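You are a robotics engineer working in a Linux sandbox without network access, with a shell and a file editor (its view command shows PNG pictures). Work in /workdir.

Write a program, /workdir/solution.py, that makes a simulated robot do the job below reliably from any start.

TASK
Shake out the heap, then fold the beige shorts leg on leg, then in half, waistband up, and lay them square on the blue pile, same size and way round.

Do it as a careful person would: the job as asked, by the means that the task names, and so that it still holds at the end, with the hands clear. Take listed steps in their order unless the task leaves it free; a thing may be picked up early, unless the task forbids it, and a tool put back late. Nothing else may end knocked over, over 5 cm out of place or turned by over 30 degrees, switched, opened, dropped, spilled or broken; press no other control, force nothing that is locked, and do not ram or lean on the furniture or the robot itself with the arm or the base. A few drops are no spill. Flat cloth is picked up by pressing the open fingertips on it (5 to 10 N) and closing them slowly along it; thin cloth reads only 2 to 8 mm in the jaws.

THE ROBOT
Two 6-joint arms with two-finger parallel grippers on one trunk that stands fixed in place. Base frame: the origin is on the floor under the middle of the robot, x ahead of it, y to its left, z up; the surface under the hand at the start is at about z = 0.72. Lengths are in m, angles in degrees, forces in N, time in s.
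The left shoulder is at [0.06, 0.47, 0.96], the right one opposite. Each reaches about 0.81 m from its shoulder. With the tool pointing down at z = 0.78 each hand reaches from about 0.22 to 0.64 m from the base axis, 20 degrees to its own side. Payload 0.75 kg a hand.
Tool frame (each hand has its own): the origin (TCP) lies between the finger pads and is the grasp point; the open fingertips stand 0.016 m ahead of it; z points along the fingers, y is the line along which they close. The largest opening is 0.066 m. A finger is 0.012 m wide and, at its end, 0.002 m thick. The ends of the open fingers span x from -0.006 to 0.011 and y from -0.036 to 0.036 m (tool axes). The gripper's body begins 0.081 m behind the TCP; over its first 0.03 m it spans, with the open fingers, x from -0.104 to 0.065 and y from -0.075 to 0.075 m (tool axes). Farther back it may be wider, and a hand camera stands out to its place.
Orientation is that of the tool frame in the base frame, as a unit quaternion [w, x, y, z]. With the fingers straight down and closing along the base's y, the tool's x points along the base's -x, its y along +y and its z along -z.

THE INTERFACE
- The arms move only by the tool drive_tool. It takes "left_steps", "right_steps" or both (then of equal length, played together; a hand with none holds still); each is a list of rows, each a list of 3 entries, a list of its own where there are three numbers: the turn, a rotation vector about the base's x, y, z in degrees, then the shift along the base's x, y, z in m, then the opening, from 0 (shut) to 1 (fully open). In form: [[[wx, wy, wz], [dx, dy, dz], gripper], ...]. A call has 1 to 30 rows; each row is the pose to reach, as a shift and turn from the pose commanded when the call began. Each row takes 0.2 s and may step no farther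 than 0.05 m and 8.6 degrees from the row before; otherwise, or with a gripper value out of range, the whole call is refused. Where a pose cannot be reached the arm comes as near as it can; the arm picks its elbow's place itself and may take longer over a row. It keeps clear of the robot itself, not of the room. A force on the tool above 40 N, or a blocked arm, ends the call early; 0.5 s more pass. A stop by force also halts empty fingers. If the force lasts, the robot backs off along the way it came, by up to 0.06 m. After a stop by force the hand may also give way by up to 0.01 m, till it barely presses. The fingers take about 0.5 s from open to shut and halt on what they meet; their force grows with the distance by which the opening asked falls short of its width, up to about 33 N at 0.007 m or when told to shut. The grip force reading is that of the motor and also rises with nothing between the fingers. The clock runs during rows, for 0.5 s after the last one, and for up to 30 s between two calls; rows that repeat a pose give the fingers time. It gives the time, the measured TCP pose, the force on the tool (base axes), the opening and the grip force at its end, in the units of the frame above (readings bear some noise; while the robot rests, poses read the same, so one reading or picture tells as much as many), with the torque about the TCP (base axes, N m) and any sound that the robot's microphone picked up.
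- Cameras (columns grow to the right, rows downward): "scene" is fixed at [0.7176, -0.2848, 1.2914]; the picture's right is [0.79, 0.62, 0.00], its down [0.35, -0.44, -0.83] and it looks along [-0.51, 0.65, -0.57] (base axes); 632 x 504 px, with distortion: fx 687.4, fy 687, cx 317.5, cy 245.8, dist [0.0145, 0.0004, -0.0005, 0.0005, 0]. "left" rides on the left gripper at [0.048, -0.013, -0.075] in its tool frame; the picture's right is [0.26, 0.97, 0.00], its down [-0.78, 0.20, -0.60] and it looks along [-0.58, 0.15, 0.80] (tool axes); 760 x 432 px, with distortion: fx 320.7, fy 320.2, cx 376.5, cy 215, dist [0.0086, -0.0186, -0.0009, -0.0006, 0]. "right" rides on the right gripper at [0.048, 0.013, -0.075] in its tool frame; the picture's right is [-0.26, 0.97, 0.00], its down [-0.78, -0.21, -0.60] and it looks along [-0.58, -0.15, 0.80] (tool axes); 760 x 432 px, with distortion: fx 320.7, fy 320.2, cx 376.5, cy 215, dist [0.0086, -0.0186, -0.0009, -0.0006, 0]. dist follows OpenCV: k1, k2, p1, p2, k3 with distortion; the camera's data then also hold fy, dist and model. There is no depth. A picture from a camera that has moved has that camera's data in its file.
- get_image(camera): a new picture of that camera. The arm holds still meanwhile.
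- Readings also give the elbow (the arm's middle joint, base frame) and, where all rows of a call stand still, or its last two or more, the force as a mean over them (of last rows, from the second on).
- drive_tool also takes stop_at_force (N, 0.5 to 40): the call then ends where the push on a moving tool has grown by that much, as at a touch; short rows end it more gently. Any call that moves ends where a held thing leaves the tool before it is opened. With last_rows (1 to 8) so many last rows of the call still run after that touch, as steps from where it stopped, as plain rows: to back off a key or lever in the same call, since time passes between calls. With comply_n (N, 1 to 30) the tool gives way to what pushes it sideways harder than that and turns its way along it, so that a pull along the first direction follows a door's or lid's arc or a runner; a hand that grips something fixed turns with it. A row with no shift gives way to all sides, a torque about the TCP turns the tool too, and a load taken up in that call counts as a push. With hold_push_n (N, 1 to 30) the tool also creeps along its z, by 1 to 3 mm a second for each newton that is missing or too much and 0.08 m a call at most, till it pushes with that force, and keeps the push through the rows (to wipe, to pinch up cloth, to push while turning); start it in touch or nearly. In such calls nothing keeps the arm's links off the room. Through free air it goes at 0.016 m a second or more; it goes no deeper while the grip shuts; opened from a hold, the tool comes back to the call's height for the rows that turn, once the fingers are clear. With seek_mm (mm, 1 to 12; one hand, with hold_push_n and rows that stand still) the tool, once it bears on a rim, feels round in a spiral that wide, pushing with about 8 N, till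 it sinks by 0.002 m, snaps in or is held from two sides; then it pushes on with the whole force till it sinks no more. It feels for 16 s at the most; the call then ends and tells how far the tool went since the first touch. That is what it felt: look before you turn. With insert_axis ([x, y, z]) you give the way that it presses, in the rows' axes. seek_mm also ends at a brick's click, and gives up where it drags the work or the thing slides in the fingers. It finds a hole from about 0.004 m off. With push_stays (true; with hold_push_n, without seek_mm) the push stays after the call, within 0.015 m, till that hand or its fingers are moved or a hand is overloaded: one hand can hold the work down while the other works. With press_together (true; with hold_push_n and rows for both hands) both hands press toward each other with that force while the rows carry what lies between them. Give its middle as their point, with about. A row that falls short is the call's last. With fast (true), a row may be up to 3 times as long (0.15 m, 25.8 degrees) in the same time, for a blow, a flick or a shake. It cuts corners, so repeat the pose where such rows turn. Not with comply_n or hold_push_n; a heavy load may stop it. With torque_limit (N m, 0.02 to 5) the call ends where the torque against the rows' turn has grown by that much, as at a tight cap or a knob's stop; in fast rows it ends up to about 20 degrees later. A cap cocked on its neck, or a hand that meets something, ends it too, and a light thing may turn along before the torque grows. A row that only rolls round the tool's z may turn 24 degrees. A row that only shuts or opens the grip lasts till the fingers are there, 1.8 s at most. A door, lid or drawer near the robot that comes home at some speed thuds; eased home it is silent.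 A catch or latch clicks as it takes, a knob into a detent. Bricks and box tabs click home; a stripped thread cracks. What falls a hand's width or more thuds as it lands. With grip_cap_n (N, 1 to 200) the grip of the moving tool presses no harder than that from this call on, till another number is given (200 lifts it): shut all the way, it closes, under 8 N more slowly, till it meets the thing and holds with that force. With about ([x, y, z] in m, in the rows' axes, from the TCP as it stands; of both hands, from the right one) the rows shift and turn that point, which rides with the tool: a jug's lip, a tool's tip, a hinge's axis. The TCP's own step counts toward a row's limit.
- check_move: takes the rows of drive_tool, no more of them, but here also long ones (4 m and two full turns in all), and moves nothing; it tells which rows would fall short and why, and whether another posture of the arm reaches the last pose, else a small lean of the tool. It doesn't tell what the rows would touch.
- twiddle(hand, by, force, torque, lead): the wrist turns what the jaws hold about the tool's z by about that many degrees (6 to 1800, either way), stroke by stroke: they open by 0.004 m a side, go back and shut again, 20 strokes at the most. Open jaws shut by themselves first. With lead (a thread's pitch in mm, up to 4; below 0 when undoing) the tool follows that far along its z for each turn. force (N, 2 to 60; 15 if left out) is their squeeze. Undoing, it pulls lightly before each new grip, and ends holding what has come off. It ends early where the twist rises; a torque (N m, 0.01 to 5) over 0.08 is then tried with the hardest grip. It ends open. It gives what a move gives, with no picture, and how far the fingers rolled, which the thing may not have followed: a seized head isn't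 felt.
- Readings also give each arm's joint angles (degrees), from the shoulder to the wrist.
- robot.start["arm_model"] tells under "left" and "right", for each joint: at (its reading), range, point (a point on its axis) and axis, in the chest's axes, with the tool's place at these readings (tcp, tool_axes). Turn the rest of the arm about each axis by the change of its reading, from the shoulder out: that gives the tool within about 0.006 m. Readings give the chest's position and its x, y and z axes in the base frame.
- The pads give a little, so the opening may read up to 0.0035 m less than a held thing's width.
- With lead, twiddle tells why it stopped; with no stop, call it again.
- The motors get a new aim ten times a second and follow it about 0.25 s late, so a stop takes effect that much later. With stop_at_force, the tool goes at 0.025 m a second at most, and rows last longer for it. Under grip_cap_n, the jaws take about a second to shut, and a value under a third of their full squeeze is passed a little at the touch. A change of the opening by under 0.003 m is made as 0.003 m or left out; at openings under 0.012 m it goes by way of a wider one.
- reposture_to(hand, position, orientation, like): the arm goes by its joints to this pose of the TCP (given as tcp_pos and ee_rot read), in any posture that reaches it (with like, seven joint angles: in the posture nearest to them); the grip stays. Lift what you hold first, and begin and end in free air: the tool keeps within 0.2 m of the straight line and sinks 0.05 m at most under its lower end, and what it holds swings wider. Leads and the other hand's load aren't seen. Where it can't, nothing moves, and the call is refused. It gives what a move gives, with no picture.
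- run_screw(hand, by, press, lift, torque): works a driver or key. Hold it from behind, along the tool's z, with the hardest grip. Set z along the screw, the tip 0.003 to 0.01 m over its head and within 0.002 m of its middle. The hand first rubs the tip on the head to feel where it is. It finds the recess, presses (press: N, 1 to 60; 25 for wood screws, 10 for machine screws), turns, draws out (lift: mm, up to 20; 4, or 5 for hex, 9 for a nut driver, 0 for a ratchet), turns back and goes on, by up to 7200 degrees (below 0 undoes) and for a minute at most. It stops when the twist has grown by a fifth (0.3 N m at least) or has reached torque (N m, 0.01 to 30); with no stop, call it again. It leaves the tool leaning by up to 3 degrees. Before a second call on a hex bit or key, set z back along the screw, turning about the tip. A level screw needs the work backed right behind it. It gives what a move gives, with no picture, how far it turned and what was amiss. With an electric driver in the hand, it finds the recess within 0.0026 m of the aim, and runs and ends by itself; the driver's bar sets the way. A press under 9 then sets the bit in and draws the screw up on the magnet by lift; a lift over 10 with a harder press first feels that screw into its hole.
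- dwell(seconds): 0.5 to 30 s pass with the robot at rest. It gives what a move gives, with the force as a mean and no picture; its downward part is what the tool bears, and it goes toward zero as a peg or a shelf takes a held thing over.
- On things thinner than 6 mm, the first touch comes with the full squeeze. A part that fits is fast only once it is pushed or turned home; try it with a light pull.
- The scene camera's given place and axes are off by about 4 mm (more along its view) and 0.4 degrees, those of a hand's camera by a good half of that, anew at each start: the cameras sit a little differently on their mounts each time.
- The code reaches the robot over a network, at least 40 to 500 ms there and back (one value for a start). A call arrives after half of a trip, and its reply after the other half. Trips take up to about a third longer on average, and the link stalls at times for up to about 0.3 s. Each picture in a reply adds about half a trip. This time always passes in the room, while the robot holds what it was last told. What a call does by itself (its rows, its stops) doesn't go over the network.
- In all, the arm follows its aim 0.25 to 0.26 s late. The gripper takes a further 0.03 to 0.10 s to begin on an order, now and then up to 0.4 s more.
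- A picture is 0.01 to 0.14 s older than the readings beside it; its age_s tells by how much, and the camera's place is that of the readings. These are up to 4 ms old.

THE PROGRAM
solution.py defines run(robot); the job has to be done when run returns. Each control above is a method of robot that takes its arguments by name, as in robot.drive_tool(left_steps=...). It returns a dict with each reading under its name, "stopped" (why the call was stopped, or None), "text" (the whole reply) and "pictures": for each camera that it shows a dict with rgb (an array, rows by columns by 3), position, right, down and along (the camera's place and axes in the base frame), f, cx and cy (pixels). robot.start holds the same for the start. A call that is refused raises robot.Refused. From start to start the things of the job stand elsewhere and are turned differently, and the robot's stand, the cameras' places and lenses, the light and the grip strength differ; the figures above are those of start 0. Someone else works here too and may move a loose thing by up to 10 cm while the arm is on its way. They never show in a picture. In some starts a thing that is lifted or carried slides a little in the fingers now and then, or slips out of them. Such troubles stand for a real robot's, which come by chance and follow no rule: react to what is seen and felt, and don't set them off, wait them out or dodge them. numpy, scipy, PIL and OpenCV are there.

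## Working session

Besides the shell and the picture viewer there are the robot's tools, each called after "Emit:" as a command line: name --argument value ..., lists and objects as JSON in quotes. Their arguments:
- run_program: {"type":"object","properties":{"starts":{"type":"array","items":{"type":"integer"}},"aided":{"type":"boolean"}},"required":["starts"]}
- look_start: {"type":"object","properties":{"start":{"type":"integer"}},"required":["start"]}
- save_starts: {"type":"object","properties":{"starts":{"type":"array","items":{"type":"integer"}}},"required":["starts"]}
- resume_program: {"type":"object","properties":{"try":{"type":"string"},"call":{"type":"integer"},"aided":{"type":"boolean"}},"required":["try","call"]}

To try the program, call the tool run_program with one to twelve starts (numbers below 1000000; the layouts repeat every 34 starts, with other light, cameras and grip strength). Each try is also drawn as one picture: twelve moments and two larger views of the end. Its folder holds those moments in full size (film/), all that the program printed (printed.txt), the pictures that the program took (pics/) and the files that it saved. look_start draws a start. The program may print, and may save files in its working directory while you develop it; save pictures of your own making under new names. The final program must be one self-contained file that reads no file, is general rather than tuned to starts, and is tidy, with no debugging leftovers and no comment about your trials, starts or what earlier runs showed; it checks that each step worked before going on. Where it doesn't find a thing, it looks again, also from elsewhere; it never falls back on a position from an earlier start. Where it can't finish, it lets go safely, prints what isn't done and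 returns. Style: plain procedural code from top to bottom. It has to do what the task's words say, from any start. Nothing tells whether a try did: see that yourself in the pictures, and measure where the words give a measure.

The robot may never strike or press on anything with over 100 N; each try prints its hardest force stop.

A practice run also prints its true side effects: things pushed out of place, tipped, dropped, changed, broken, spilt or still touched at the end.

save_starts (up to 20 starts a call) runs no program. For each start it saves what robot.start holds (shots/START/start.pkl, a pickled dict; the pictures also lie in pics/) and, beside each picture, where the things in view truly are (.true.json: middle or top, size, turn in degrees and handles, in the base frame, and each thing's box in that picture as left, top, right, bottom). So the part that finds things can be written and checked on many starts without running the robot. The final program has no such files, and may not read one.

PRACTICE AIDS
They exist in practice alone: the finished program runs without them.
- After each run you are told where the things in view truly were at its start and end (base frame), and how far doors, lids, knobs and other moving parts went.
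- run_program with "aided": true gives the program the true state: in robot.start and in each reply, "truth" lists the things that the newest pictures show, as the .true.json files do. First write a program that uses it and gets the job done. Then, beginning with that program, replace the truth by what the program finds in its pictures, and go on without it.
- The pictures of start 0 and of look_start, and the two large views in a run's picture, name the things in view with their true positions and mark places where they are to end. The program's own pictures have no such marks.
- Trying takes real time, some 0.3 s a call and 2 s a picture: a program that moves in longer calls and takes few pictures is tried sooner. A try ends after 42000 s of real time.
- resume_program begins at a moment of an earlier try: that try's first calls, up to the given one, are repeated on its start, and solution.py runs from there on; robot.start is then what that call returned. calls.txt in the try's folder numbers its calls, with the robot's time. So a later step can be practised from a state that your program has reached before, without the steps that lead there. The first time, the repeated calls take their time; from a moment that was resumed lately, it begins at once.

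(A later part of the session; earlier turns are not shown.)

```bash
cd /workdir/dev; sed -n 1,420p d_job.py
```

```text
# ---------------------------------------------------------------- looking

def picture(h):
    reply = S['robot'].get_image(camera=h)
    record(h, reply)  # DEV
    view = make_view(h, reply['pictures'][h])
    return settle(view) if 'board' in S['fit'] else view


def rest_way(h):
    p = np.array([0.33, 0.42 * SIDE[h], 1.08])
    return way(p, radial(h, p, 15, 60 * SIDE[h]), 1, 0.12, by_joints=True)


def look_way(h, xy, height, swing=0):
    """Waypoint from which the hand's camera sees xy from above, between its fingers."""
    for lean_to in azimuth(h, xy) + SIDE[h] * np.arange(swing, -41, -10):
        for lean in range(47, 100, 4):
            tool = orient(lean_to + 155 * SIDE[h], lean, lean_to)
            ray = tool.apply([-0.78, 0.13 * SIDE[h], 0.62])
            p = at(xy, TABLE) + ray * height / ray[2] - tool.apply([0.048, -0.013 * SIDE[h], -0.075])
            if reachable(h, p, tool, 0.025):
                return way(p, tool, 1, 0.12, by_joints=True)
    note('NO LOOK', h, xy)  # DEV
    return rest_way(h)


def look(targets, height, swings=(0,), parked=()):
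    """Pictures from above of each hand's target."""
    views = []
    for swing in swings:
        ways = {h: [look_way(h, xy, height, swing)] for h, xy in targets.items()}
        move({**ways, **{h: [rest_way(h)] for h in parked}}, hold=1)
        views += [picture(h) for h in targets]
    return views


def watch():
    """A picture of the pile and what lies beside it, from the right hand high on its own side."""
    wrist = at(SHOULDER['right'][:2] + 0.4 * towards(azimuth('right', S['pile'])), 1.38)
    tool = radial('right', wrist, 15 + np.degrees(np.arctan2(distance('right', S['pile']) - 0.53, 0.55)), -150)
    if (tool * S['right'][1].inv()).magnitude() > np.radians(5):
        move({'right': [way(wrist + HAND * tool.apply(UP), tool, 1, 0.12, by_joints=True)]}, hold=1)
    return picture('right')


def survey():
    """Looks round, calibrates the cameras and finds table, pile, heap and basket."""
    views = [make_view(h, start) for h, start in S['robot'].start['pictures'].items()]
    for rise in (0.0, 0.1):
        for x, y, z, lean, twist in SURVEY_POSES:
            move({h: [way([x, y * SIDE[h], z + rise], radial(h, [x, y * SIDE[h]], lean, twist * SIDE[h]), 1, 0.1)]
                  for h in HANDS}, hold=1)
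            views += [picture(h) for h in HANDS]
        table = guess_table(views)
        if table is None:
            continue
        S['fit']['table'] = table
        calibrate(views, (0.15, 0.08, 0.04))
        pile = find_pile(views)
        if pile is None:
            continue
        S['fit']['board'] = guess_board(views, fit_box(pile))
        calibrate(views, (0.04, 0.02))
        cloth, pile = find_cloth(views)[0], find_pile(views)
        if cloth is None or pile is None:
            continue
        S['pile'], S['middle'], S['basket'] = fit_box(pile), cells_of(cloth).mean(0), find_basket(views)
        S['shape'] = seen_from(place_of(S['pile']), outline(pile))
        S['clutter'] = np.zeros(MAP_SHAPE, bool) if S['basket'] is None else box_mask(S['basket'], 0.008)
        S['near'] = np.sort(box_corners(S['fit']['table'])[:, 0])[:2].mean()
        note('survey', S['near'], S['basket'], S['pile'], S['fit']['left'][6:].round(1), S['fit']['right'][6:].round(1))  # DEV
        return True
    return False


# ---------------------------------------------------------------- handling cloth

def touch_point(xy, tool, level):
    """Where the TCP is when the fingertips touch the level at xy."""
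    axes = tool.as_matrix()
    tip = TIP_DEPTH * axes[:, 2]
    return at(xy - tip[:2], level - tip[2] - min(0.011 * axes[2, 0], -0.006 * axes[2, 0]))


def clears_clutter(p, tool):
    """Whether the gripper keeps off what else stands on the table."""
    body = p + tool.apply(GRIPPER)
    return not (sample(S['clutter'], body) & (body[:, 2] < TABLE + BASKET_HEIGHT + 0.005)).any()


def has_room(p, tool):
    """Whether the gripper and the wrist keep off the clutter and off the robot's own stand."""
    along = tool.apply(UP)[0]
    return p[0] - 0.07 * along > NEAREST and p[0] - 0.29 * along > NEAREST - 0.08 and clears_clutter(p, tool)


def clears_left_arm(left, p, tool):
    """Whether the right gripper keeps to the right of the left arm in its pose left."""
    wrist = (left[0] - 0.27 * left[1].apply(UP))[:2]
    body = p + tool.apply([[0, 0, -HAND], [-0.085, 0, -0.11]])
    return seen_from(np.r_[wrist, azimuth('left', wrist)], body[:, :2])[:, 1].max() < -0.095


def pinch_tool(h, places, yaws, leeway=30, best_lean=0, left=None):
    """The tool with level fingertips and about the best lean that reaches the places, its pads about along one of yaws."""
    choices = [(abs(off) * 20 / max(leeway, 1) + abs(lean - best_lean) + 25 * rank, yaw + off, lean)
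               for rank, yaw in enumerate(yaws) for off in range(-leeway, leeway + 1, 10) for lean in range(-36, 46, 4)]
    for _, yaw, lean in sorted(choices):
        tool = orient(yaw, lean, yaw if abs(wrap(yaw - azimuth(h, places[0]))) < 90 else yaw + 180)
        if all(has_room(p, tool) and reachable(h, p - 0.01 * UP, tool, 0.012) and (not left or clears_left_arm(left, p, tool))
               for p in (touch_point(xy, tool, TABLE) for xy in places)):
            return tool
    return None


def edge_bite(h, point, outward, yaws, **limits):
    """A pinch over an edge: one finger pins the cloth, the other sweeps in from beside it."""
    start = point + outward * (HALF_OPENING - BITE)
    places = [start, start - outward * SWEEP]
    return places + [pinch_tool(h, places, yaws, **limits)]


def ridge_bite(h, edge, outward, yaw, inset, offs=range(0, 91, 10), left=None):
    """A pinch of all layers next to an edge: both fingers stand on the cloth, with the pads as near yaw as the arm allows."""
    for off in offs:
        place = edge - outward * max(inset, MARGIN + HALF_OPENING * towards(off)[1])
        tool = pinch_tool(h, [place], [yaw - SIDE[h] * off], 0, left=left)
        if tool is not None:
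            break
    return [place, place - 0.002 * outward, tool]


def corner_bite(h, corner, facing, **limits):
    """A pinch across the tip of a corner."""
    inward = unit(sum(corner['edges']))
    place = corner['point'] + inward * (0.018 + corner['blunt'])
    return [place, place + 0.003 * inward, pinch_tool(h, [place], [heading(inward) + facing], 50, **limits)]


def holds(hands, least=0.0005):
    return all(least < S['reply'][h + '_width'] < 0.035 for h in hands)


def press(touch):
    """Sinks the fingertips of each hand onto its touch point till they push on the cloth."""
    for h in touch:
        S['sent'][h] = reading(h)
    push = {'hold': 5, 'tries': 1, 'hold_push_n': PUSH, 'insert_axis': [0, 0, -1]}
    if not move({h: [way(touch[h] + 0.004 * UP, rows=3)] for h in touch}, **push):
        move({h: [way(rows=3)] for h in touch}, **push)
    report('press', touch)  # DEV
    for h in touch:
        S[h][0] = at(S[h][0], measured(h)[0][2] - 0.005)
        S['sent'][h] = with_errors(h, *S[h][:2], -1)


def pinch(bites, cloth, level=TABLE, opening=1.0):
    """Presses the open fingertips down and closes them; a bite is where they land, where they meet, and the tool."""
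    if any(tool is None for _, _, tool in bites.values()):
        note('no tool', {h: b[0].round(3) for h, b in bites.items()})  # DEV
        return False
    S['facing'].update({h: 90 * np.sign(tool.apply([-1, 0, 0])[1]) for h, (_, _, tool) in bites.items()})
    touch = {h: touch_point(start - SKID * towards(azimuth(h, start)), tool, level) for h, (start, _, tool) in bites.items()}
    ways = {}
    for h, (_, _, tool) in bites.items():
        back = -tool.apply(UP) if tool.apply([1, 0, 0])[2] < 0 else UP
        above = way(touch[h] + 0.09 * back + 0.08 * UP, tool, 1, 0.11, by_joints=True)
        ways[h] = [above if turn == h else way() for turn in bites] + [way(touch[h] + 0.09 * back)]
    if not move(ways):
        return False
    tag('hover')  # DEV
    for h in bites if level == TABLE and cloth is not None else ():
        shift = cloth_shift(picture(h), cloth, bites[h][0], level)
        if shift is None:
            return False
        touch[h][:2] += shift
    move({h: [way(touch[h] + 0.055 * UP, grip=opening), way(touch[h] + 0.025 * UP)] for h in bites})
    report('low', bites)  # DEV
    press(touch)
    meet = {h: S[h][0] + at(end - start, 0) for h, (start, end, _) in bites.items()}
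    move({h: [way(meet[h], grip=0.15, rows=5), way(meet[h] + 0.006 * UP, grip=0)] for h in bites}, hold=1, grip_cap_n=200)
    report('shut', bites)  # DEV
    move({h: [way(meet[h] + 0.012 * UP, grip=0), way(rows=2), way(meet[h] + 0.05 * UP, rows=2)] for h in bites},
         grip_cap_n=SQUEEZE)
    report('lift', bites)  # DEV
    if not holds(bites, 0.0012):
        release(bites)
        return False
    return True


def release(hands, away=np.zeros(2), rise=0.0):
    """Opens the fingers, and on leaving wipes what stood up between them down towards away."""
    ways = {}
    for h in hands:
        p, tool = S[h][:2]
        ways[h] = []
        for far, up, grip, rows in ((0.01, 0.002 + rise, 0.55, 3), (0.04, 0.01 + rise, 0.55, 3), (0.048, 0.05, 0.55, 2),
                                    (0.03, 0.13, 1, 2)):
            pose = np.maximum(p + at(far * away, up), [min(p[0], NEAREST + 0.01), -1, 0]), tool
            if not (reachable(h, *pose) and clears_clutter(*pose)):
                pose = carry(h, pose[0] + GRIP_DEPTH * tool.apply(UP), tool_yaw(h), lean=30)['pose'][:2]
            ways[h].append(way(*pose, grip, rows=rows))
    move(ways, grip_cap_n=200)


def carry(h, tip, yaw, step=0.048, lean=0):
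    """Waypoint that brings the fingertips to tip, or as far above it as the clutter asks for."""
    for rise in np.arange(0, 0.13, 0.01):
        p, tool = reach_pose(h, np.r_[max(tip[0], STAND), tip[1], tip[2] + rise], yaw, lean)
        if all(clears_clutter(p + at(0.02 * towards(angle), -0.012), tool) for angle in range(0, 360, 90)):
            break
    return way(p, tool, step=step)


def tool_yaw(h):
    """The yaw that the hand's tool would have if it stood upright, counted on from the arm's own heading."""
    _, _, z, w = (S[h][1] * DOWN.inv()).as_quat()
    return azimuth(h, S[h][0]) + wrap(2 * np.degrees(np.arctan2(z, w)) - azimuth(h, S[h][0]))


def dangle(xy, z, wrist, step):
    """Waypoint for the left hand while the shorts hang from it; wrist is its twist and its swing."""
    return way(*reach_pose('left', at(xy, z), azimuth('left', xy) + wrist[0], 42, wrist[1]), step=step, by_joints=True)


def shake(hands, times):
    move({h: [way(S[h][0] - 0.1 * k * UP, step=0.12) for _ in range(times) for k in (1, 0)] for h in hands}, hold=1)
    report('shake', hands)  # DEV
    return holds(hands)


def carry_between(span, stations):
    """Carries an edge between the hands; a station is its middle, its yaw, the row length and the tools' lean."""
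    move({h: [carry(h, middle + at(SIDE[h] * span / 2 * towards(yaw + 90), 0), yaw + S['facing'][h], step, lean)
              for middle, yaw, step, lean in stations] for h in HANDS})
    return holds(HANDS)


def fling(lane):
    """Shakes the shorts by their waistband, swings them out along the lane and draws them back to its start."""
    far = max((s for s in np.arange(0.2, 0.42, 0.01)
               if all(distance(h, within(lane, (s, SIDE[h] * WAIST_SPAN / 2))) < FARTHEST for h in HANDS)), default=0.2)
    stroke = np.interp(far, (0.25, 0.33), (0.35, 0.3))
    track = [(far - stroke, 1.31, 0.08, 57), (far, 1.27, stroke / 2.9, 66), (far + 0.008, 1.265, 0.1, 66),
             (far + 0.008, 1.16, 0.12, 63), (far - 0.03, 1.06, 0.12, 54), (0.13, 0.86, 0.07, 27), (0.03, 0.77, 0.045, 0),
             (0, TABLE + 0.012, 0.03, 0)]
    stations = [(at(within(lane, (s, 0)), z), lane[2], step, lean) for s, z, step, lean in track]
    if not (carry_between(WAIST_SPAN - 0.05, [([0.36, lane[1], 1.0], 0, 0.06, 30)])
            and carry_between(WAIST_SPAN, stations[:1]) and shake(HANDS, 3)):
        return False
    snap('scene', 'spread'); note('fling', lane, float(far))  # DEV
    return carry_between(WAIST_SPAN, stations[1:])


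def free_lane():
    """The place from which the table is free for the open shorts, between the pile and the basket."""
    pile, basket = box_corners(S['fit']['board'])[2, 1], cells_of(S['clutter'])[:, 1].max(initial=-1)
    return np.array([max(0.31, S['near'] + 0.08), min(pile - 0.225, np.clip(basket + 0.19, 0.03, 0.07)), 5])


def put_down():
    """Draws whatever the hands still hold down onto the free lane, and lets go."""
    lane, held = free_lane(), [h for h in HANDS if holds([h])]
    track = [at(within(lane, (s, 0)), z) for s, z in ((0.25, 1.25), (0.19, 0.95), (0.04, TABLE + 0.04))]
    if len(held) == 2:
        carry_between(np.linalg.norm(fingertip('left') - fingertip('right')), [(p, 0, 0.06, 33) for p in track])
    for h in held if len(held) == 1 else ():
        move({OTHER[h]: [rest_way(OTHER[h])]})
        move({h: [carry(h, p, tool_yaw(h), 0.07) for p in track]})
    if held:
        S['hints'], S['middle'] = [fingertip(held[-1])[:2]], within(lane, (0.14, 0))
        release(held)


# ---------------------------------------------------------------- making room

def mark_basket(place):
    S['basket'][[0, 1, 4]] = place
    S['clutter'] = box_mask(S['basket'], 0.008)


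def see_basket():
    """Looks for the basket about where it was left; whether it was seen."""
    tag('basket')  # DEV
    guess, shape = place_of(S['basket']), box_corners(S['basket'] * [0, 0, 1, 1, 0])
    for height, swing in ((0.5, 0), (0.58, -20)):
        seen = basket_evidence(look({'right': guess[:2]}, height, (swing,), ['left']))
        place = best_fit(seen, shape, guess, guess[:2], 0.3, 60)
        note('basket', place, [TR.get('work basket', {}).get(k) for k in ('centre', 'yaw')])  # DEV
        if seen[polygon_mask(within(place, shape))].mean() > 0.45:
            mark_basket(place)
            return True
    return False


def wall_pose(place):
    """The pose in which the right hand holds the near end of the basket's right wall when the basket is at place."""
    p = at(within(place, [0.05, 0] - S['basket'][2:4] / 2), TABLE + BASKET_HEIGHT - 0.014)
    tools = [orient(place[2], lean, place[2]) for lean in sorted(range(0, 57, 2), key=lambda lean: abs(lean - 32))]
    return p, next((tool for tool in tools if reachable('right', p, tool, 0.008)), tools[0])


def slide_basket(goal):
    """The right hand slides the basket by its wall to the place goal; whether it was then seen there."""
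    for _ in range(3):
        poses = [wall_pose(place) for place in np.linspace(place_of(S['basket']), goal, 5)]
        p, tool = poses[0]
        if move({'right': [way(p + 0.1 * UP, tool, 1, 0.11, by_joints=True), way(p + 0.05 * UP), way(p, rows=2)]}, tries=1):
            move({'right': [way(grip=0, rows=4)]}, hold=1, grip_cap_n=WALL_GRIP)
        if holds(['right']):
            move({'right': [way(*pose, step=0.03) for pose in poses[1:]]})
            mark_basket(goal)
        p, tool = S['right'][:2]
        move({'right': [way(grip=0.7, rows=3), way(p + 0.06 * (UP - tool.apply(UP)), rows=3)]}, grip_cap_n=200)
        if not see_basket():
            return False
        if np.linalg.norm(S['basket'][:2] - goal[:2]) < 0.025 and abs(S['basket'][4] - goal[2]) < 12:
            return True
    return False


def far_corner():
    """The place in the table's far right corner where the basket is out of the way."""
    table = S['fit']['table']
    return np.r_[within(place_of(table), ((table - S['basket'])[2:4] / 2 - 0.012) * [1, -1]), table[4]]


# ---------------------------------------------------------------- shaking out

def take_first_corner():
    """The left hand pinches the corner of the heap that looks most like one of the waistband's."""
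    for attempt in range(4):
        tag('heap')  # DEV
        cloth, bare = find_cloth(look({'left': S['middle']}, 0.42 + 0.04 * attempt, (0, SWING), ['right']))
        if cloth is None:
            continue
        S['middle'] = cells_of(cloth).mean(0)
        corners = sorted(find_corners(cloth, bare), key=lambda corner: roundness(corner) + 60 * min(
            [np.linalg.norm(corner['point'] - hint) for hint in S['hints']], default=0))
        dev_corner(corners, (2, 3))  # DEV
        bites = (corner_bite('left', corner, 180) for corner in corners[:3])
        bite = next((bite for bite in bites if bite[2] is not None), None)
        if bite and pinch({'left': bite}, cloth, opening=0.72):
            return True
    return False


def far_corners(cloth, bare, goal):
    """The corners near goal that may end the waistband, whose other end the left hand holds."""
    held, found = fingertip('left'), []
    for corner in find_corners(cloth, bare):
        span, to_hand = np.linalg.norm(at(corner['point'], TABLE) - held), unit(held[:2] - corner['point'])
        if (0.26 < span < 0.38 and max(edge @ to_hand for edge in corner['edges']) > 0.3
                and np.linalg.norm(corner['point'] - goal) < 0.13 and roundness(corner) < 8):
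            found.append(corner)
    dev_corner(sorted(found, key=roundness), (2, 3), find_corners(cloth, bare), held)  # DEV
    return sorted(found, key=roundness)


def take_second_corner():
    """Shakes the shorts from the left hand, lays them out in a curve, and pinches the waistband's far corner."""
    goal = np.array([max(0.33, S['near'] + 0.14), min(0.05, box_corners(S['fit']['board'])[:, 1].min() - 0.24)])
    shear = np.array([[1, max(0.05 - goal[1], 0) / 0.55], [0, 1]])
    curve = (((-0.033, 0.295), 1.37, 0.1), ((-0.043, 0.32), 1.26, 0.08), ((0.06, 0.04), 1.09, 0.07),
             ((0.1, -0.072), 1.02, 0.06), ((0.2, -0.077), 0.95, 0.05), ((0.275, -0.07), 0.875, 0.04))
    peeling = (((0.285, 0.03), (-0.01, -0.075), 0.4), ((0.25, 0.16), (0.02, -0.11), 0.43), ((0.16, 0.26), (0.02, -0.11), 0.43))
    for wrist in WRISTS:
        here, twist = S['left'][0], -inverse('left', *S['left'][:2])[0][5]
        move({'left': [dangle(here[:2], here[2] + 0.1, (twist, 0), 0.05), dangle(goal + [0.055, 0.05], 1.41, wrist, 0.08)],
              'right': [way(), rest_way('right')]})
        if not shake(['left'], 2):
            return False
        dev_hang()  # DEV
        move({'left': [dangle(goal + offset @ shear, z, wrist, step) for offset, z, step in curve]})
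        for offset, aim, height in peeling:
            move({'left': [dangle(goal + offset @ shear, 0.875, wrist, 0.04)]})
            S['hints'], S['middle'] = [fingertip('left')[:2]], goal + [0.1, 0.08]
            if not holds(['left']):
                return False
            tag('fan%d' % (100 * offset[1]))  # DEV
            cloth, bare = find_cloth(look({'right': goal + aim}, height))
            for corner in far_corners(cloth, bare, goal)[:1] if cloth is not None else ():
                if pinch({'right': corner_bite('right', corner, 0, best_lean=28)}, cloth, opening=0.72):
                    S['facing'] = {'left': 90, 'right': 90}
                    return holds(HANDS)
        tag('x')  # DEV
        move({'right': [rest_way('right')]})
    return False


def lay_flat():
    """Flings the shorts out along the free lane, and lets go."""
    lane = free_lane()
    laid = fling(lane)
    S['hints'], S['middle'] = [fingertip(h)[:2] + [-0.03, INSET * SIDE[h]] for h in HANDS], within(lane, (0.1, 0))
    if laid:
        release(HANDS, np.array([-0.9, 0.0]))
    return laid


def see_flat():
    """The shorts as they were laid out, the waistband's ends and how open they lie; None if they are not there."""
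    tag('flat')  # DEV
    cloth, bare = find_cloth(look({h: S['middle'] + [0.01, 0.16 * SIDE[h]] for h in HANDS}, 0.58))
    if cloth is None:
        return None
    left, right = S['hints'] = waist_ends(cloth, *S['hints'])
    shape = [(0.0, 0.18), (0.2, 0.24), (0.4, 0.24), (0.4, -0.24), (0.2, -0.24), (0.0, -0.18)]
    covered = 1 - bare[polygon_mask(within(np.r_[(left + right) / 2, heading(left - right) - 90], shape))].mean()
    note('flat', left, right, float(np.linalg.norm(left - right)), float(covered)); truth('flat')  # DEV
    return cloth, left, right, covered


def shake_out():
    """From the heap to shorts that lie open with their waistband towards the robot; gives them and their centre line."""
    if not (take_first_corner() and take_second_corner() and lay_flat()):
```

```bash
cd /workdir/dev; sed -n 420,740p d_job.py; cat devlib.py e21.py; cat build.sh
```

```text
    if not (take_first_corner() and take_second_corner() and lay_flat()):
        return None
    for attempt, (least_waist, least_cover) in enumerate(((0.37, 1.0), (0.345, 0.85), (0.34, 0.75), (0.34, 0.75))):
        flat = see_flat()
        if flat is None or flat[3] < 0.5:
            return None
        cloth, left, right, covered = flat
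        across, down = unit(left - right), towards(heading(left - right) - 90)
        waist = edge_point(cloth, (left + right) / 2, -down)
        hem = edge_point(cloth, waist + (RISE + LEG) * down, down, 0.07)
        note('centre', waist, hem, float((hem - waist) @ down))  # DEV
        stretched = (hem - waist) @ down > 0.42
        if stretched and covered > least_cover and least_waist < np.linalg.norm(left - right) < 0.42:
            return cloth, waist, hem, down
        if S['reply']['time_s'] > DEV_FLAT: return cloth, waist, hem, down  # DEV
        if attempt == 3 or attempt and not stretched:
            return None
        bites = {h: edge_bite(h, end - SIDE[h] * across * INSET, -down, [heading(-SIDE[h] * across)])
                 for h, end in zip(HANDS, (left, right))}
        if pinch(bites, cloth) and not lay_flat():
            return None


# ---------------------------------------------------------------- folding

def free_table(overlap):
    """How far each cell lies from the table's edge, the basket and the board, whose rim may be overlapped."""
    return depth_in(box_mask(S['fit']['table']) & ~S['clutter'] & ~box_mask(S['fit']['board'], -overlap))


def clearance(room, place, corners):
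    """The least room along the line through these corners of a place."""
    return sample(room, within(place, np.linspace(corners[:-1], corners[1:], 6))).min()


def doubled_place():
    """Where the doubled shorts are to lie: as near as there is room to where both hands reach their fold line best."""
    room = free_table(0.06)

    def cost(place):
        return (((place - HANDIEST) / [0.03, 0.04, 6]) ** 2).sum() + 3 * np.exp(-clearance(room, place, DOUBLED[[*range(6), 0]]) / 0.02)

    return min((np.array([x, y, turn]) for x in np.arange(0.54, 0.63, 0.01) for y in np.arange(-0.04, 0.2, 0.01)
                for turn in range(85, 110, 3)), key=cost)


def folded_place():
    """Where the corner between both folds is to lie so that the shorts trail from there square onto the pile."""
    room, goal, final = free_table(0.01), box_corners(S['pile'])[1], S['pile'][4]

    def cost(place):
        length = np.linalg.norm(goal - place[:2])
        steer = 0.19 * (final - place[2]) / length
        astray = wrap(heading(goal - place[:2]) - (final + place[2]) / 2 - 123 - steer)
        far_left, far_right, near_right = within(place, [(0.335, -0.02), (0.335, -0.25), (0, -0.25)])
        margins = np.r_[clearance(room, place, [(0, 0), (0.34, 0), (0.34, -0.2), (0.26, -0.31), (0, -0.3)]),
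                        near_right[0] - NEAREST, 0.77 - distance('left', far_left), 0.77 - distance('right', far_right)]
        return np.exp(-margins / 0.02).sum() + (steer / 25) ** 2 + (astray / 12) ** 2 + length

    return min((np.array([x, y, turn]) for x in np.arange(0.28, 0.52, 0.015) for y in np.arange(0.04, 0.46, 0.015)
                for turn in range(-45, 11, 5)), key=cost)


def hang_and_lay(span, drop, lane, direction, lean):
    """Lifts the line between the hands till both halves hang from it, then lays them down along the lane to its start."""
    tips = [fingertip(h)[:2] for h in HANDS]
    here = np.r_[np.mean(tips, 0), heading(tips[0] - tips[1]) - 90]
    S['facing'] = {h: tool_yaw(h) - here[2] for h in HANDS}
    turning = np.linspace(here, np.r_[within(lane, (-0.2 * direction, 0)), lane[2]], 5)
    rising = [(at(turning[1], 0.97), turning[1, 2], 0.05, lean)] + [(at(p, 1.17), p[2], 0.07, 0) for p in turning[2:]]
    if not (carry_between(span, rising) and shake(HANDS, 2)):
        return False
    snap('scene', 'line'); report('hung'); note('span', float(span), float(np.linalg.norm(fingertip('left') - fingertip('right'))))  # DEV
    track = ((drop + 0.075, drop + 0.065, 0.06), (drop + 0.065, drop + 0.015, 0.025), (drop + 0.015, drop - 0.045, 0.045),
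             (0.18, 0.116, 0.05), (0.14, 0.075, 0.06), (0.07, 0.05, 0.04), (0, 0.028, 0.04))
    scale = min(direction, (within(lane, (0, span / 2))[0] - STAND) / (track[0][0] * towards(lane[2])[0]))
    return carry_between(span, [(at(within(lane, (-scale * s, 0)), TABLE + z), lane[2], step, lean) for s, z, step in track])


def take_inseams(waist, down):
    """The right hand draws the waistband up till the left one can pinch both legs by their hems."""
    for attempt, (x, height) in enumerate(PULLS):
        tag('gap%d' % attempt)  # DEV
        top = waist + (x - waist[0]) * down
        move({'right': [carry('right', at(xy, TABLE + height), tool_yaw('right'), 0.035) for xy in ((S['right'][0][:2] + top) / 2, top)]})
        report('pull', ['right'])  # DEV
        views = look({'left': top + 0.36 * down}, 0.41, (10,))
        cloth, _ = find_cloth(views)
        if cloth is None or not holds(['right']):
            continue
        hem = edge_point(cloth, top + np.sqrt((RISE + LEG - 0.05) ** 2 - height ** 2) * down, down, 0.07)
        left, right = inseams(views[0], hem - HEM * down, down)
        hem = (edge_point(cloth, left + 0.03 * towards(heading(down) + 90), down)
               + edge_point(cloth, right - 0.03 * towards(heading(down) + 90), down)) / 2
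        middle = hem - HEM * down
        note('inseams', hem, float(height), left, right, float(np.linalg.norm(left - right)))  # DEV
        bite = [middle, middle - 0.002 * down, pinch_tool('left', [middle], [heading(down)], 20)]
        if np.linalg.norm(left - right) < WIDEST_GAP and pinch({'left': bite}, cloth):
            return holds(HANDS)
    return False


def fold_legs(cloth, waist, hem, down):
    """Takes the shorts up by their centre line, so that leg falls on leg, and lays them down; gives where."""
    bite = ridge_bite('right', waist + 0.004 * towards(heading(down) + 90), -down, heading(down), 0.025)
    if not (pinch({'right': bite}, cloth) and take_inseams(waist, down)):
        return None
    span, place = (hem - bite[1]) @ down - HEM, doubled_place()
    lane = np.r_[within(place, (LEG - HEM - span / 2 - 0.027, 0.03)), place[2] - 90]
    if not hang_and_lay(span + SLACK, DOUBLED[:, 1].max(), lane, 1, 0):
        return None
    report('laid'); note('place', place)  # DEV
    S['hints'], S['middle'] = [within(place, DOUBLED[5])], within(place, (-0.06, 0.14))
    release(HANDS, towards(place[2] - 90), 0.004)
    return place


def fold_bites(ends, place, depth):
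    """The bites at both ends of the fold line, depth farther in than usual; the left hand turns to make room."""
    across = towards(place[2] + 90)
    for off in range(0, 81, 16):
        inner = ridge_bite('left', ends[0], -across, place[2] - 90, MARGIN + depth / 2, [off])
        left = None if inner[2] is None else (touch_point(inner[0], inner[2], TABLE), inner[2])
        outer = ridge_bite('right', ends[1], across, place[2] - 90, 0.034 + depth, left=left)
        if left and outer[2] is not None:
            break
    dev_bites(inner, outer)  # DEV
    return {'left': inner, 'right': outer}


def take_fold_line(planned):
    """The hands pinch all layers at both ends of the line that halves the doubled shorts, if these lie neatly."""
    for attempt in range(3):
        tag('doubled')  # DEV
        cloth, _ = find_cloth(look(dict(zip(HANDS, within(planned, [(0.09, 0.19), (-0.26, 0.15)]))), 0.55 + 0.02 * attempt))
        if cloth is None:
            continue
        place = fold_corner(cloth & ~S['clutter'], planned)
        ends = [edge_point(cloth, within(place, end), towards(place[2] + side))
                for end, side in (((-SLANT / 2, 0), -90), (DOUBLED[4] + (SLANT, 0), 90))]
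        note('doubled', place, seen_from(place, ends), 'true', seen_from(place, np.array(dev_corners())[:, :2]))  # DEV
        if not 0.25 < np.linalg.norm(ends[0] - ends[1]) < 0.32:
            return False
        if not pinch(fold_bites(ends, place, 0), cloth):
            continue
        for depth in (0.014, 0.028, 0.028):
            thin = {h: bite for h, bite in fold_bites(ends, place, depth).items() if not holds([h], BOTH_LEGS)}
            if not thin:
                break
            release(thin)
            pinch(thin, None)
        return holds(HANDS, BOTH_LEGS)
    return False


def fold_half(place):
    """Takes the doubled shorts up by their fold line and lays them down with the waistband on top; gives where."""
    if not take_fold_line(place):
        return None
    span, place = np.linalg.norm(fingertip('left') - fingertip('right')), folded_place()
    if not hang_and_lay(span + SLACK / 2, RISE - 0.018, np.r_[within(place, (0, -0.135)), place[2]], -1, 33):
        return None
    report('over'); note('place', place)  # DEV
    S['hints'], S['middle'] = [within(place, (RISE, -0.18))], within(place, (0.13, -0.14))
    release(['right'], towards(place[2] - 135), 0.004)
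    return place


# ---------------------------------------------------------------- stacking

def see_pile():
    """Finds where the pile's top is now; whether it was seen."""
    tag('pile')  # DEV
    guess = place_of(S['pile'])
    for swing in (SWING / 2, 0, SWING):
        kind = top_view(look({'left': guess[:2]}, 0.58, (swing,), ['right'])[0], TABLE + PILE_HEIGHT - 0.005)
        seen = np.float32(np.isin(kind, (BLUE, GREY_BLUE))) - (kind == GREEN) - np.float32(0.8) * (kind == TAN)
        place = best_fit(seen, S['shape'], guess, guess[:2], 0.3, 60)
        note('pile', place - guess, float(seen[polygon_mask(within(place, S['shape']))].mean()))  # DEV
        if seen[polygon_mask(within(place, S['shape']))].mean() > 0.4:
            S['pile'][[0, 1, 4]] = place
            S['fit']['board'][:2] += (place - guess)[:2]
            return True
    return False


def see_folded(corner):
    """Where the folded shorts lie, whose corner the left hand holds, and how far they are off the pile's size."""
    tag('folded')  # DEV
    hand = np.r_[fingertip('left')[:2], corner[2]]
    guess = np.r_[within(hand, S['pile'][2:4] * [0.5, -0.5] - [0.03, -0.04]), corner[2]]
    for height in (0.56, 0.62):
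        views = look({'right': S['middle'] + [0.02, 0.03]}, height)
        cloth, place = find_cloth(views)[0], find_shape(views, guess, hand[:2], 1)
        if cloth is None:
            continue
        line = outline(cloth)
        line = seen_from(place, line[np.linalg.norm(line - hand[:2], axis=1) > 0.13])
        if len(line):
            note('folded', place, 'grip', seen_from(place, hand[:2]), 'size', np.ptp(line, axis=0)); truth('folded')  # DEV
            return place, np.abs(np.ptp(line, axis=0) - BULGE - S['pile'][2:4]).max()
    return None, np.inf


def tow_path(lead, place):
    """Where to draw the point lead so that the cloth trails from place onto the pile: the places on the way, and the miss."""
    grip, goal = seen_from(place, lead), place_of(S['pile']) + SPRING_BACK
    arm = grip - HEAVIEST
    trail = np.linalg.norm(arm) + 0.007 / np.linalg.norm(arm)

    def follow(x):
        points, turns = [lead], [place[2]]
        for steer in np.interp(np.linspace(0, 5, 20), range(6), x[1:]):
            points.append(points[-1] + x[0] / 20 * towards(turns[-1] + heading(arm) + steer))
            turns.append(turns[-1] + x[0] / 20 * (np.degrees(towards(steer)[1] / trail) + DRIFT))
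        last = np.r_[within(np.r_[points[-1], turns[-1]], -grip), turns[-1]]
        return np.c_[points, turns], (last - goal) * [1, 1, 0.003]

    length = np.linalg.norm((goal - place)[:2]) + 0.01
    best = least_squares(lambda x: np.r_[follow(x)[1] / 0.003, x / [0.3, 60, 60, 60, 50, 35, 25]], np.r_[length, np.zeros(6)],
                         bounds=([0] + [-60] * 6, [1.7 * length + 0.05] + [60] * 6), x_scale=[0.1] + [20] * 6, max_nfev=30)
    track, miss = follow(best.x)
    return track, np.linalg.norm(miss)


def tow_bite(cloth, place, corner, side):
    """A pinch over one side of the folded shorts, next to one of their corners; both are named by their heading."""
    tip, outward = tip_of(cloth, place[2] + corner), towards(place[2] + side)
    along = unit(place[:2] - tip - outward * ((place[:2] - tip) @ outward))
    return edge_bite('left', edge_point(cloth, tip + 0.032 * along, outward), outward,
                     [place[2] + side - 90, place[2] + side + 90])


def tow(place, side, stages):
    """Draws the folded shorts onto the pile by what the left hand holds, steering by the right hand's camera."""
    slope, grip = depth_in(box_mask(S['pile'])), seen_from(place, fingertip('left')[:2])
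    yaw, lag = tool_yaw('left') - place[2], np.zeros(2)
    tag('carry')  # DEV
    for rows in stages:
        lead = fingertip('left')[:2]
        track, miss = tow_path(lead, place)
        if np.linalg.norm(track[-1, :2] - lead) < 0.005 or not holds(['left']):
            break
        stops = track[rows:0:-max(1, int(0.035 / np.linalg.norm(track[1, :2] - lead)))][::-1]
        heights = TABLE + np.interp(sample(slope, stops), (-0.12, -0.06), (0.035, PILE_HEIGHT + LIFT))
        move({'left': [carry('left', at(stop[:2] + lag, z), yaw + stop[2]) for stop, z in zip(stops, heights)]})
        hand = np.r_[fingertip('left')[:2], stops[-1, 2]]
        lag = np.clip(lag + (stops[-1] - hand)[:2], -0.012, 0.012)
        place = find_shape([watch()], np.r_[within(hand, -grip), hand[2]], hand[:2], 4)
        note('towed', float(miss), 'aim', stops[-1], 'hand', fingertip('left'), 'seen', place, 'grip', seen_from(place, hand[:2]))  # DEV
    move({'left': [carry('left', at(fingertip('left')[:2] + lag, TABLE + PILE_HEIGHT + 0.014), yaw + place[2], 0.02)]})
    release(['left'], towards(place[2] + side))
    return place


def stack(place):
    """Brings the folded shorts onto the pile and squares them up; gives how far their edges are off."""
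    side = 165
    for attempt in range(4):
        if holds(['left']):
            place = tow(place, side, (14, 20, 20) if sample(box_mask(S['pile']), place) else (8, 7, 8, 10, 14, 20))
        tag('end')  # DEV
        place = find_shape(look({'left': place[:2]}, 0.56, (SWING, 0), ['right']), place, place[:2], 0.3)
        miss = np.abs(seen_from(place_of(S['pile']), within(place, S['shape'])) - S['shape']).max()
        note('stacked', place - place_of(S['pile']), float(miss)); truth('end'); snap('scene', 'final')  # DEV
        if attempt == 1 or S['reply']['time_s'] > DEV_STACK: break  # DEV
        if miss < 0.013 + 0.002 * attempt or attempt == 3:
            break
        cloth = polygon_mask(within(place, S['shape']))
        bite, side = min(((tow_bite(cloth, place, *grip), grip[1]) for grip in TOW_GRIPS),
                         key=lambda choice: tow_path(choice[0][1], place)[1] + (choice[0][2] is None))
        pinch({'left': bite}, cloth, TABLE + (PILE_HEIGHT + 0.008) * sample(box_mask(S['pile']), bite[1]))
    return miss


# ---------------------------------------------------------------- the job

def fold_and_stack():
    """Gives None when the shorts lie folded on the pile, else what is left undone."""
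    for attempt in range(3):
        flat = shake_out()
        doubled = fold_legs(*flat) if flat else None
        corner = fold_half(doubled) if doubled is not None and see_pile() else None
        place, misfit = (None, np.inf) if corner is None else see_folded(corner)
        if misfit < 0.06:
            miss = stack(place)
            if max(miss, misfit) > 0.025:
                return 'the folded shorts are %.1f cm off in size and lie %.1f cm off the pile' % (100 * misfit, 100 * miss)
            return None
        put_down()
        if S['reply']['time_s'] > DEV_AGAIN: return 'dev stop'  # DEV
    return 'the shorts could not be folded, and they are not on the pile'


def do_job():
    """Gives a list of what is left undone."""
    if not survey():
        return ['the table, the pile or the heap was not found, so the shorts are neither folded nor stacked']
    if S['basket'] is None:
        return [fold_and_stack()]
    home = place_of(S['basket'])
    slide_basket(far_corner())
    undone = [fold_and_stack()]
    if S['reply']['time_s'] > DEV_BACK: return undone  # DEV
    see_basket()
    if not slide_basket(home):
        undone.append('the basket was not seen back in its place')
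    return undone


def run(robot):
    S.update(robot=robot, reply=robot.start, hints=[], facing={},
             fit={'scene': np.zeros(6), 'left': np.zeros(12), 'right': np.zeros(12)})
    S['sent'] = {h: reading(h) for h in HANDS}
    for h in HANDS:
        S[h] = measured(h) + [1.0]
    dev_start()  # DEV
    undone = do_job()
    move({h: [rest_way(h)] for h in HANDS})
    for what in filter(None, undone):
        print('Not done: %s.' % what)
import time,pickle,warnings
warnings.filterwarnings('ignore')
T0=time.time(); TR={}; LOG=[]; D={'tag':'survey'}
def note(*a):
    with open('log.txt','a') as f: print('[%d|%.1f]'%(time.time()-T0,S['reply']['time_s']),*[np.round(x,3).tolist() if isinstance(x,(np.ndarray,float)) else x for x in a],file=f)
def report(tag,hands=HANDS):
    r=S['reply']
    for h in hands:
        m=measured(h); note(tag,h,m[0],'err',np.round((m[0]-S[h][0])*1000).astype(int),'r',np.round(np.degrees((S[h][1].inv()*m[1]).as_rotvec()),1),'Fz',r[h+'_force'][2],'w',r[h+'_width']*1000,'g',r[h+'_grasp_force'])
def absorb(r):
    for t in r.get('truth',[]) or []:
        if t['name'].startswith('folded') and t['centre'][2]<0.745: continue
        TR[t['name']]=t
def truth(tag=''):
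    t=TR.get('beige shorts')
    if t: note('  TRUTH',tag,t['own_corners'],'neck',t['neck'],'top',t['top_z'],'open',t['lies_open'],{k:v for k,v in t.items() if k not in('name','box','own_corners','neck','centre','top_z','lies_open','corners')} or '',t['corners'] if tag in('folded','end') else '')
    return t
def tag(t): D['tag']=t
def record(h,r,tag=None):
    absorb(r)
    LOG.append(dict(h=h,tag=tag or D['tag'],truth=dict(TR),t=S['reply']['time_s'],reply={k:v for k,v in S['reply'].items() if k not in('pictures','text','truth')}))
    pickle.dump(LOG,open('log.pkl','wb'))
    pickle.dump({k:v for k,v in S.items() if k in('fit','near','shape','basket','pile','middle','hints')},open('state.pkl','wb'))
def snap(h,tag):
    r=S['robot'].get_image(camera=h); record(h,r,tag); return truth(tag) if any(t['name']=='beige shorts' for t in r.get('truth') or []) else None
def dev_start():
    robot=S['robot']
    for h in HANDS+('scene',): record(h,robot.start,'start')
    D['v']=v=int(abs(robot.start['left_tcp_pos'][0])*1e4); globals().update(variant(v)); note('start',v,variant(v))
def dev_corner(corners,idx,every=None,held=None):
    t=TR.get('beige shorts')
    def miss(c): return min(np.linalg.norm(c['point']-t['own_corners'][i][:2]) for i in idx) if t else 0
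    truth(D['tag'])
    for c in (corners if every is None else every)[:6]: note('   corner','*' if miss(c)<.033 else ' ',c['point'],round(c['angle']),'round',round(roundness(c),1),'runs',np.array(c['runs']),'span',0. if held is None else float(np.linalg.norm(at(c['point'],TABLE)-held)))
    if corners and miss(corners[0])>0.033: note('VISION WRONG',corners[0]['point'])
    return [c for c in corners if miss(c)<=0.033]
STARTS=[0,1,6,8,12,14,10,21,3,5,17,27]
def variant(v): return {}
def dev_corners(): return TR['beige shorts']['own_corners']+[TR['beige shorts']['neck']] if 'beige shorts' in TR else np.zeros((4,3))
def dev_hang(): pass
def dev_bites(*a): note('bites',[(b[0].round(3).tolist(),None if b[2] is None else (round(heading(b[2].apply([-1,0,0]))),round(np.degrees(np.arccos(-.99999*b[2].apply(UP)[2]))))) for b in a])
DEV_AGAIN,DEV_FLAT,DEV_STACK,DEV_BACK=120,140,250,0
#!/bin/bash
cd /workdir; cat dev/a_arm.py dev/b_see.py dev/c_find.py dev/d_job.py dev/devlib.py dev/$1.py > solution.py; python3 -m py_compile solution.py
```

```bash
cd /workdir; ls; ls runs 2>/dev/null | tail -5; cat dev/show.py; cat dev/t_top.py; cat dev/brief.py; cat dev/edit.py
```

```text
__pycache__
dev
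mont.py
pics
runs
shots
solution.py
start0
tmp
025_start34
025_start35
025_start37
025_start38
025_start50
import sys;sys.path.insert(0,'/workdir/dev')
from u import *
run=int(sys.argv[1]); starts=map(int,sys.argv[2].split(',')); want=sys.argv[3].split(','); ims=[]
for s in starts:
    for e in runlog(run,s):
        if e['tag'] in want or e['tag']+':'+e['h'][0] in want:
            im=cv2.imread(e['file'])
            if e['h']=='scene': im=np.pad(cv2.resize(im,(542,432)),((0,0),(0,218),(0,0)))
            else: im=im[::-1,::-1]
            ims.append(lab(im,'%d %s %s %.0f'%(s,e['tag'],e['h'][0],e['t'])))
mont(ims,'/workdir/tmp/a.png',int(sys.argv[4]),int(sys.argv[5]))
from t_base import *
run=int(sys.argv[1]); want=sys.argv[3].split(','); box=list(map(float,sys.argv[4].split(','))); ims=[]
for s in map(int,sys.argv[2].split(',')):
    L=runlog(run,s); S['fit']=pickle.load(open(f'/workdir/runs/{run:03d}_start{s}/state.pkl','rb'))['fit']; groups=[]; last=None
    for e in L:
        if e['tag'] in want and e['h']!='scene':
            if e['tag']!=last: groups.append([])
            groups[-1].append(e)
        last=e['tag']
    for g in groups:
        W=[settle(V(e)) for e in g]; z=0.77 if g[0]['tag'] in('end','pile','check') else 0.726; im=rgbmap(W,z); t=g[-1]['truth'].get('beige shorts'); c=np.array(t['centre'][:2])
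        if z>.75: c=np.array(g[-1]['truth']['pile board']['centre'][:2])
        for i,p in enumerate(t['own_corners']): cv2.circle(im,cp(p),4,[(255,255,0),(0,255,255),(255,0,0),(255,0,255)][i],1)
        ims.append(lab(cv2.resize(pic(np.pad(im,((0,200),(0,200),(0,0))),max(c[0]-box[0],.08),max(c[0]-box[0],.08)+2*box[0],c[1]-box[1],c[1]+box[1]),(int(box[1]*2000),int(box[0]*2000))),'%d %s %.0f'%(s,g[0]['tag'],g[0]['t'])))
mont(ims,'/workdir/tmp/a.png',int(sys.argv[5]),int(sys.argv[6]))
import re,sys
run=sys.argv[1]
for s in sys.argv[2].split(','):
    out=[]
    for l in open(f'/workdir/runs/{run}_start{s}/log.txt'):
        m=re.match(r'\[\d+\|([\d.]+)\] +(\w+) ?(.*)',l); t,k,r=float(m[1]),m[2],m[3]; n=re.findall(r'-?\d+\.?\d*',r)
        if k=='start': out.append(re.sub(r"[' {}]",'',r.split(' ',1)[1]))
        if k=='TRUTH' and r.startswith('fan'): out.append(r.split()[0])
        if k=='VISION': out.append('WRONG')
        if k=='flat': out.append('F%d %s/%s'%(t,n[4],n[5]))
        if k=='inseams': out.append('I hem%s,%s rest%s gap%s'%(n[0],n[1],n[2],n[7]))
        if k=='span': out.append('span%s/%s'%(n[0],n[1]))
        if k=='no': out.append('NOTOOL')
        if k=='doubled': out.append('D%d'%t); break
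    print(s,' '.join(out).replace('0.','.'))
import re
def swap(s,name,new):
    m=re.search(r'^def %s\(.*?(?=^def |^# ----|\Z)'%name,s,re.S|re.M); assert m,name
    return s[:m.start()]+(new.strip('\n')+'\n\n\n' if new else '')+s[m.end():]
def rep(s,a,b):
    assert s.count(a)==1,(s.count(a),a)
    return s.replace(a,b)
```

```bash
cd /workdir/dev; python3 t_top.py 25 34,35,115,50,119,131,104,38,123,108 flat 0.33,0.38 5 380
```

```text
(no output)
```

View /workdir/tmp/a.png

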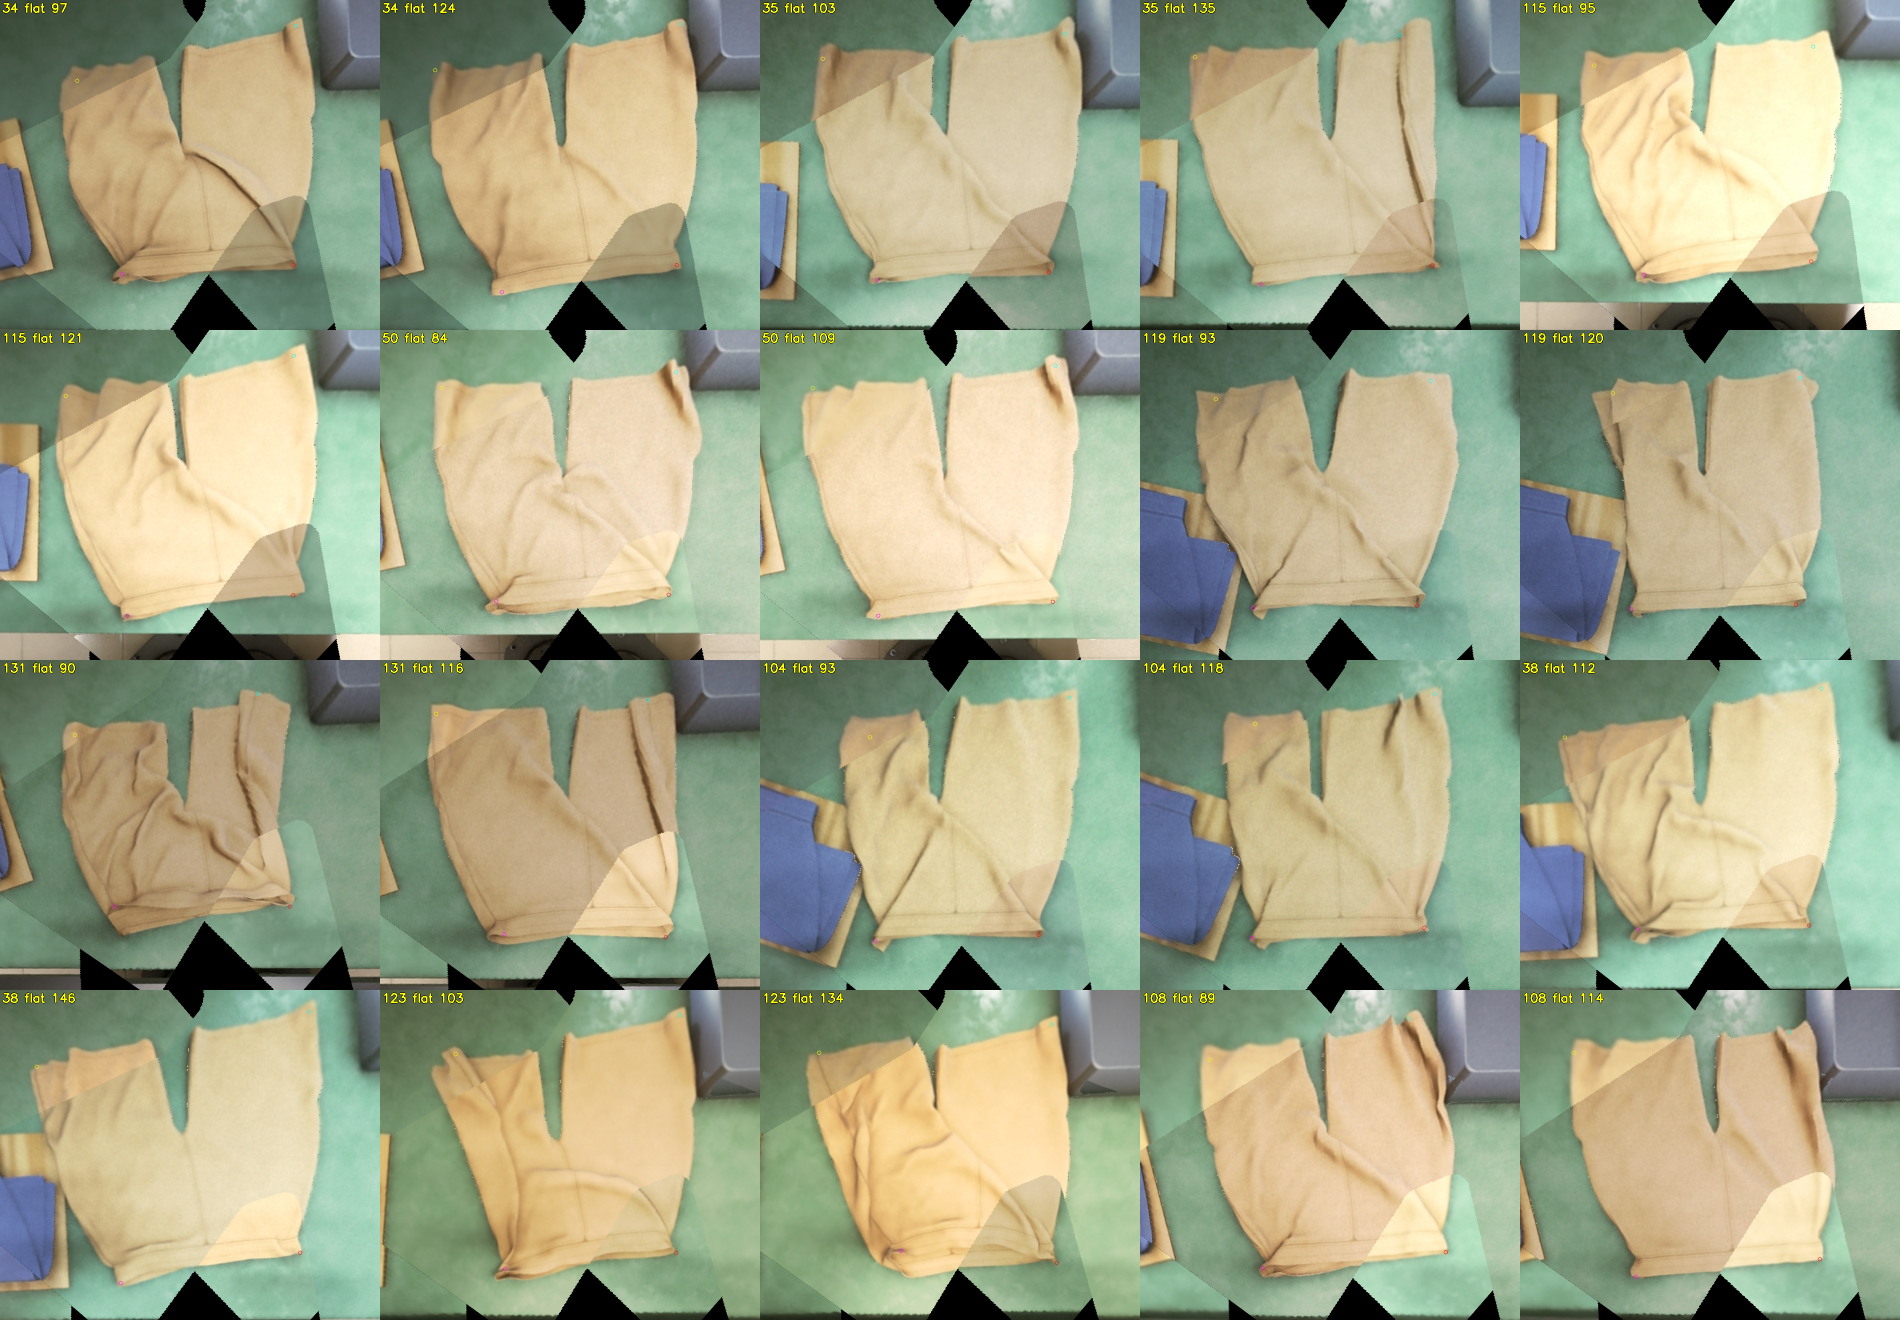

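```bash
cd /workdir/dev; python3 t_top.py 25 34,35,115,50,119,131,104,38,123,108 doubled,folded,end 0.24,0.3 6 320
```

```text
(no output)
```

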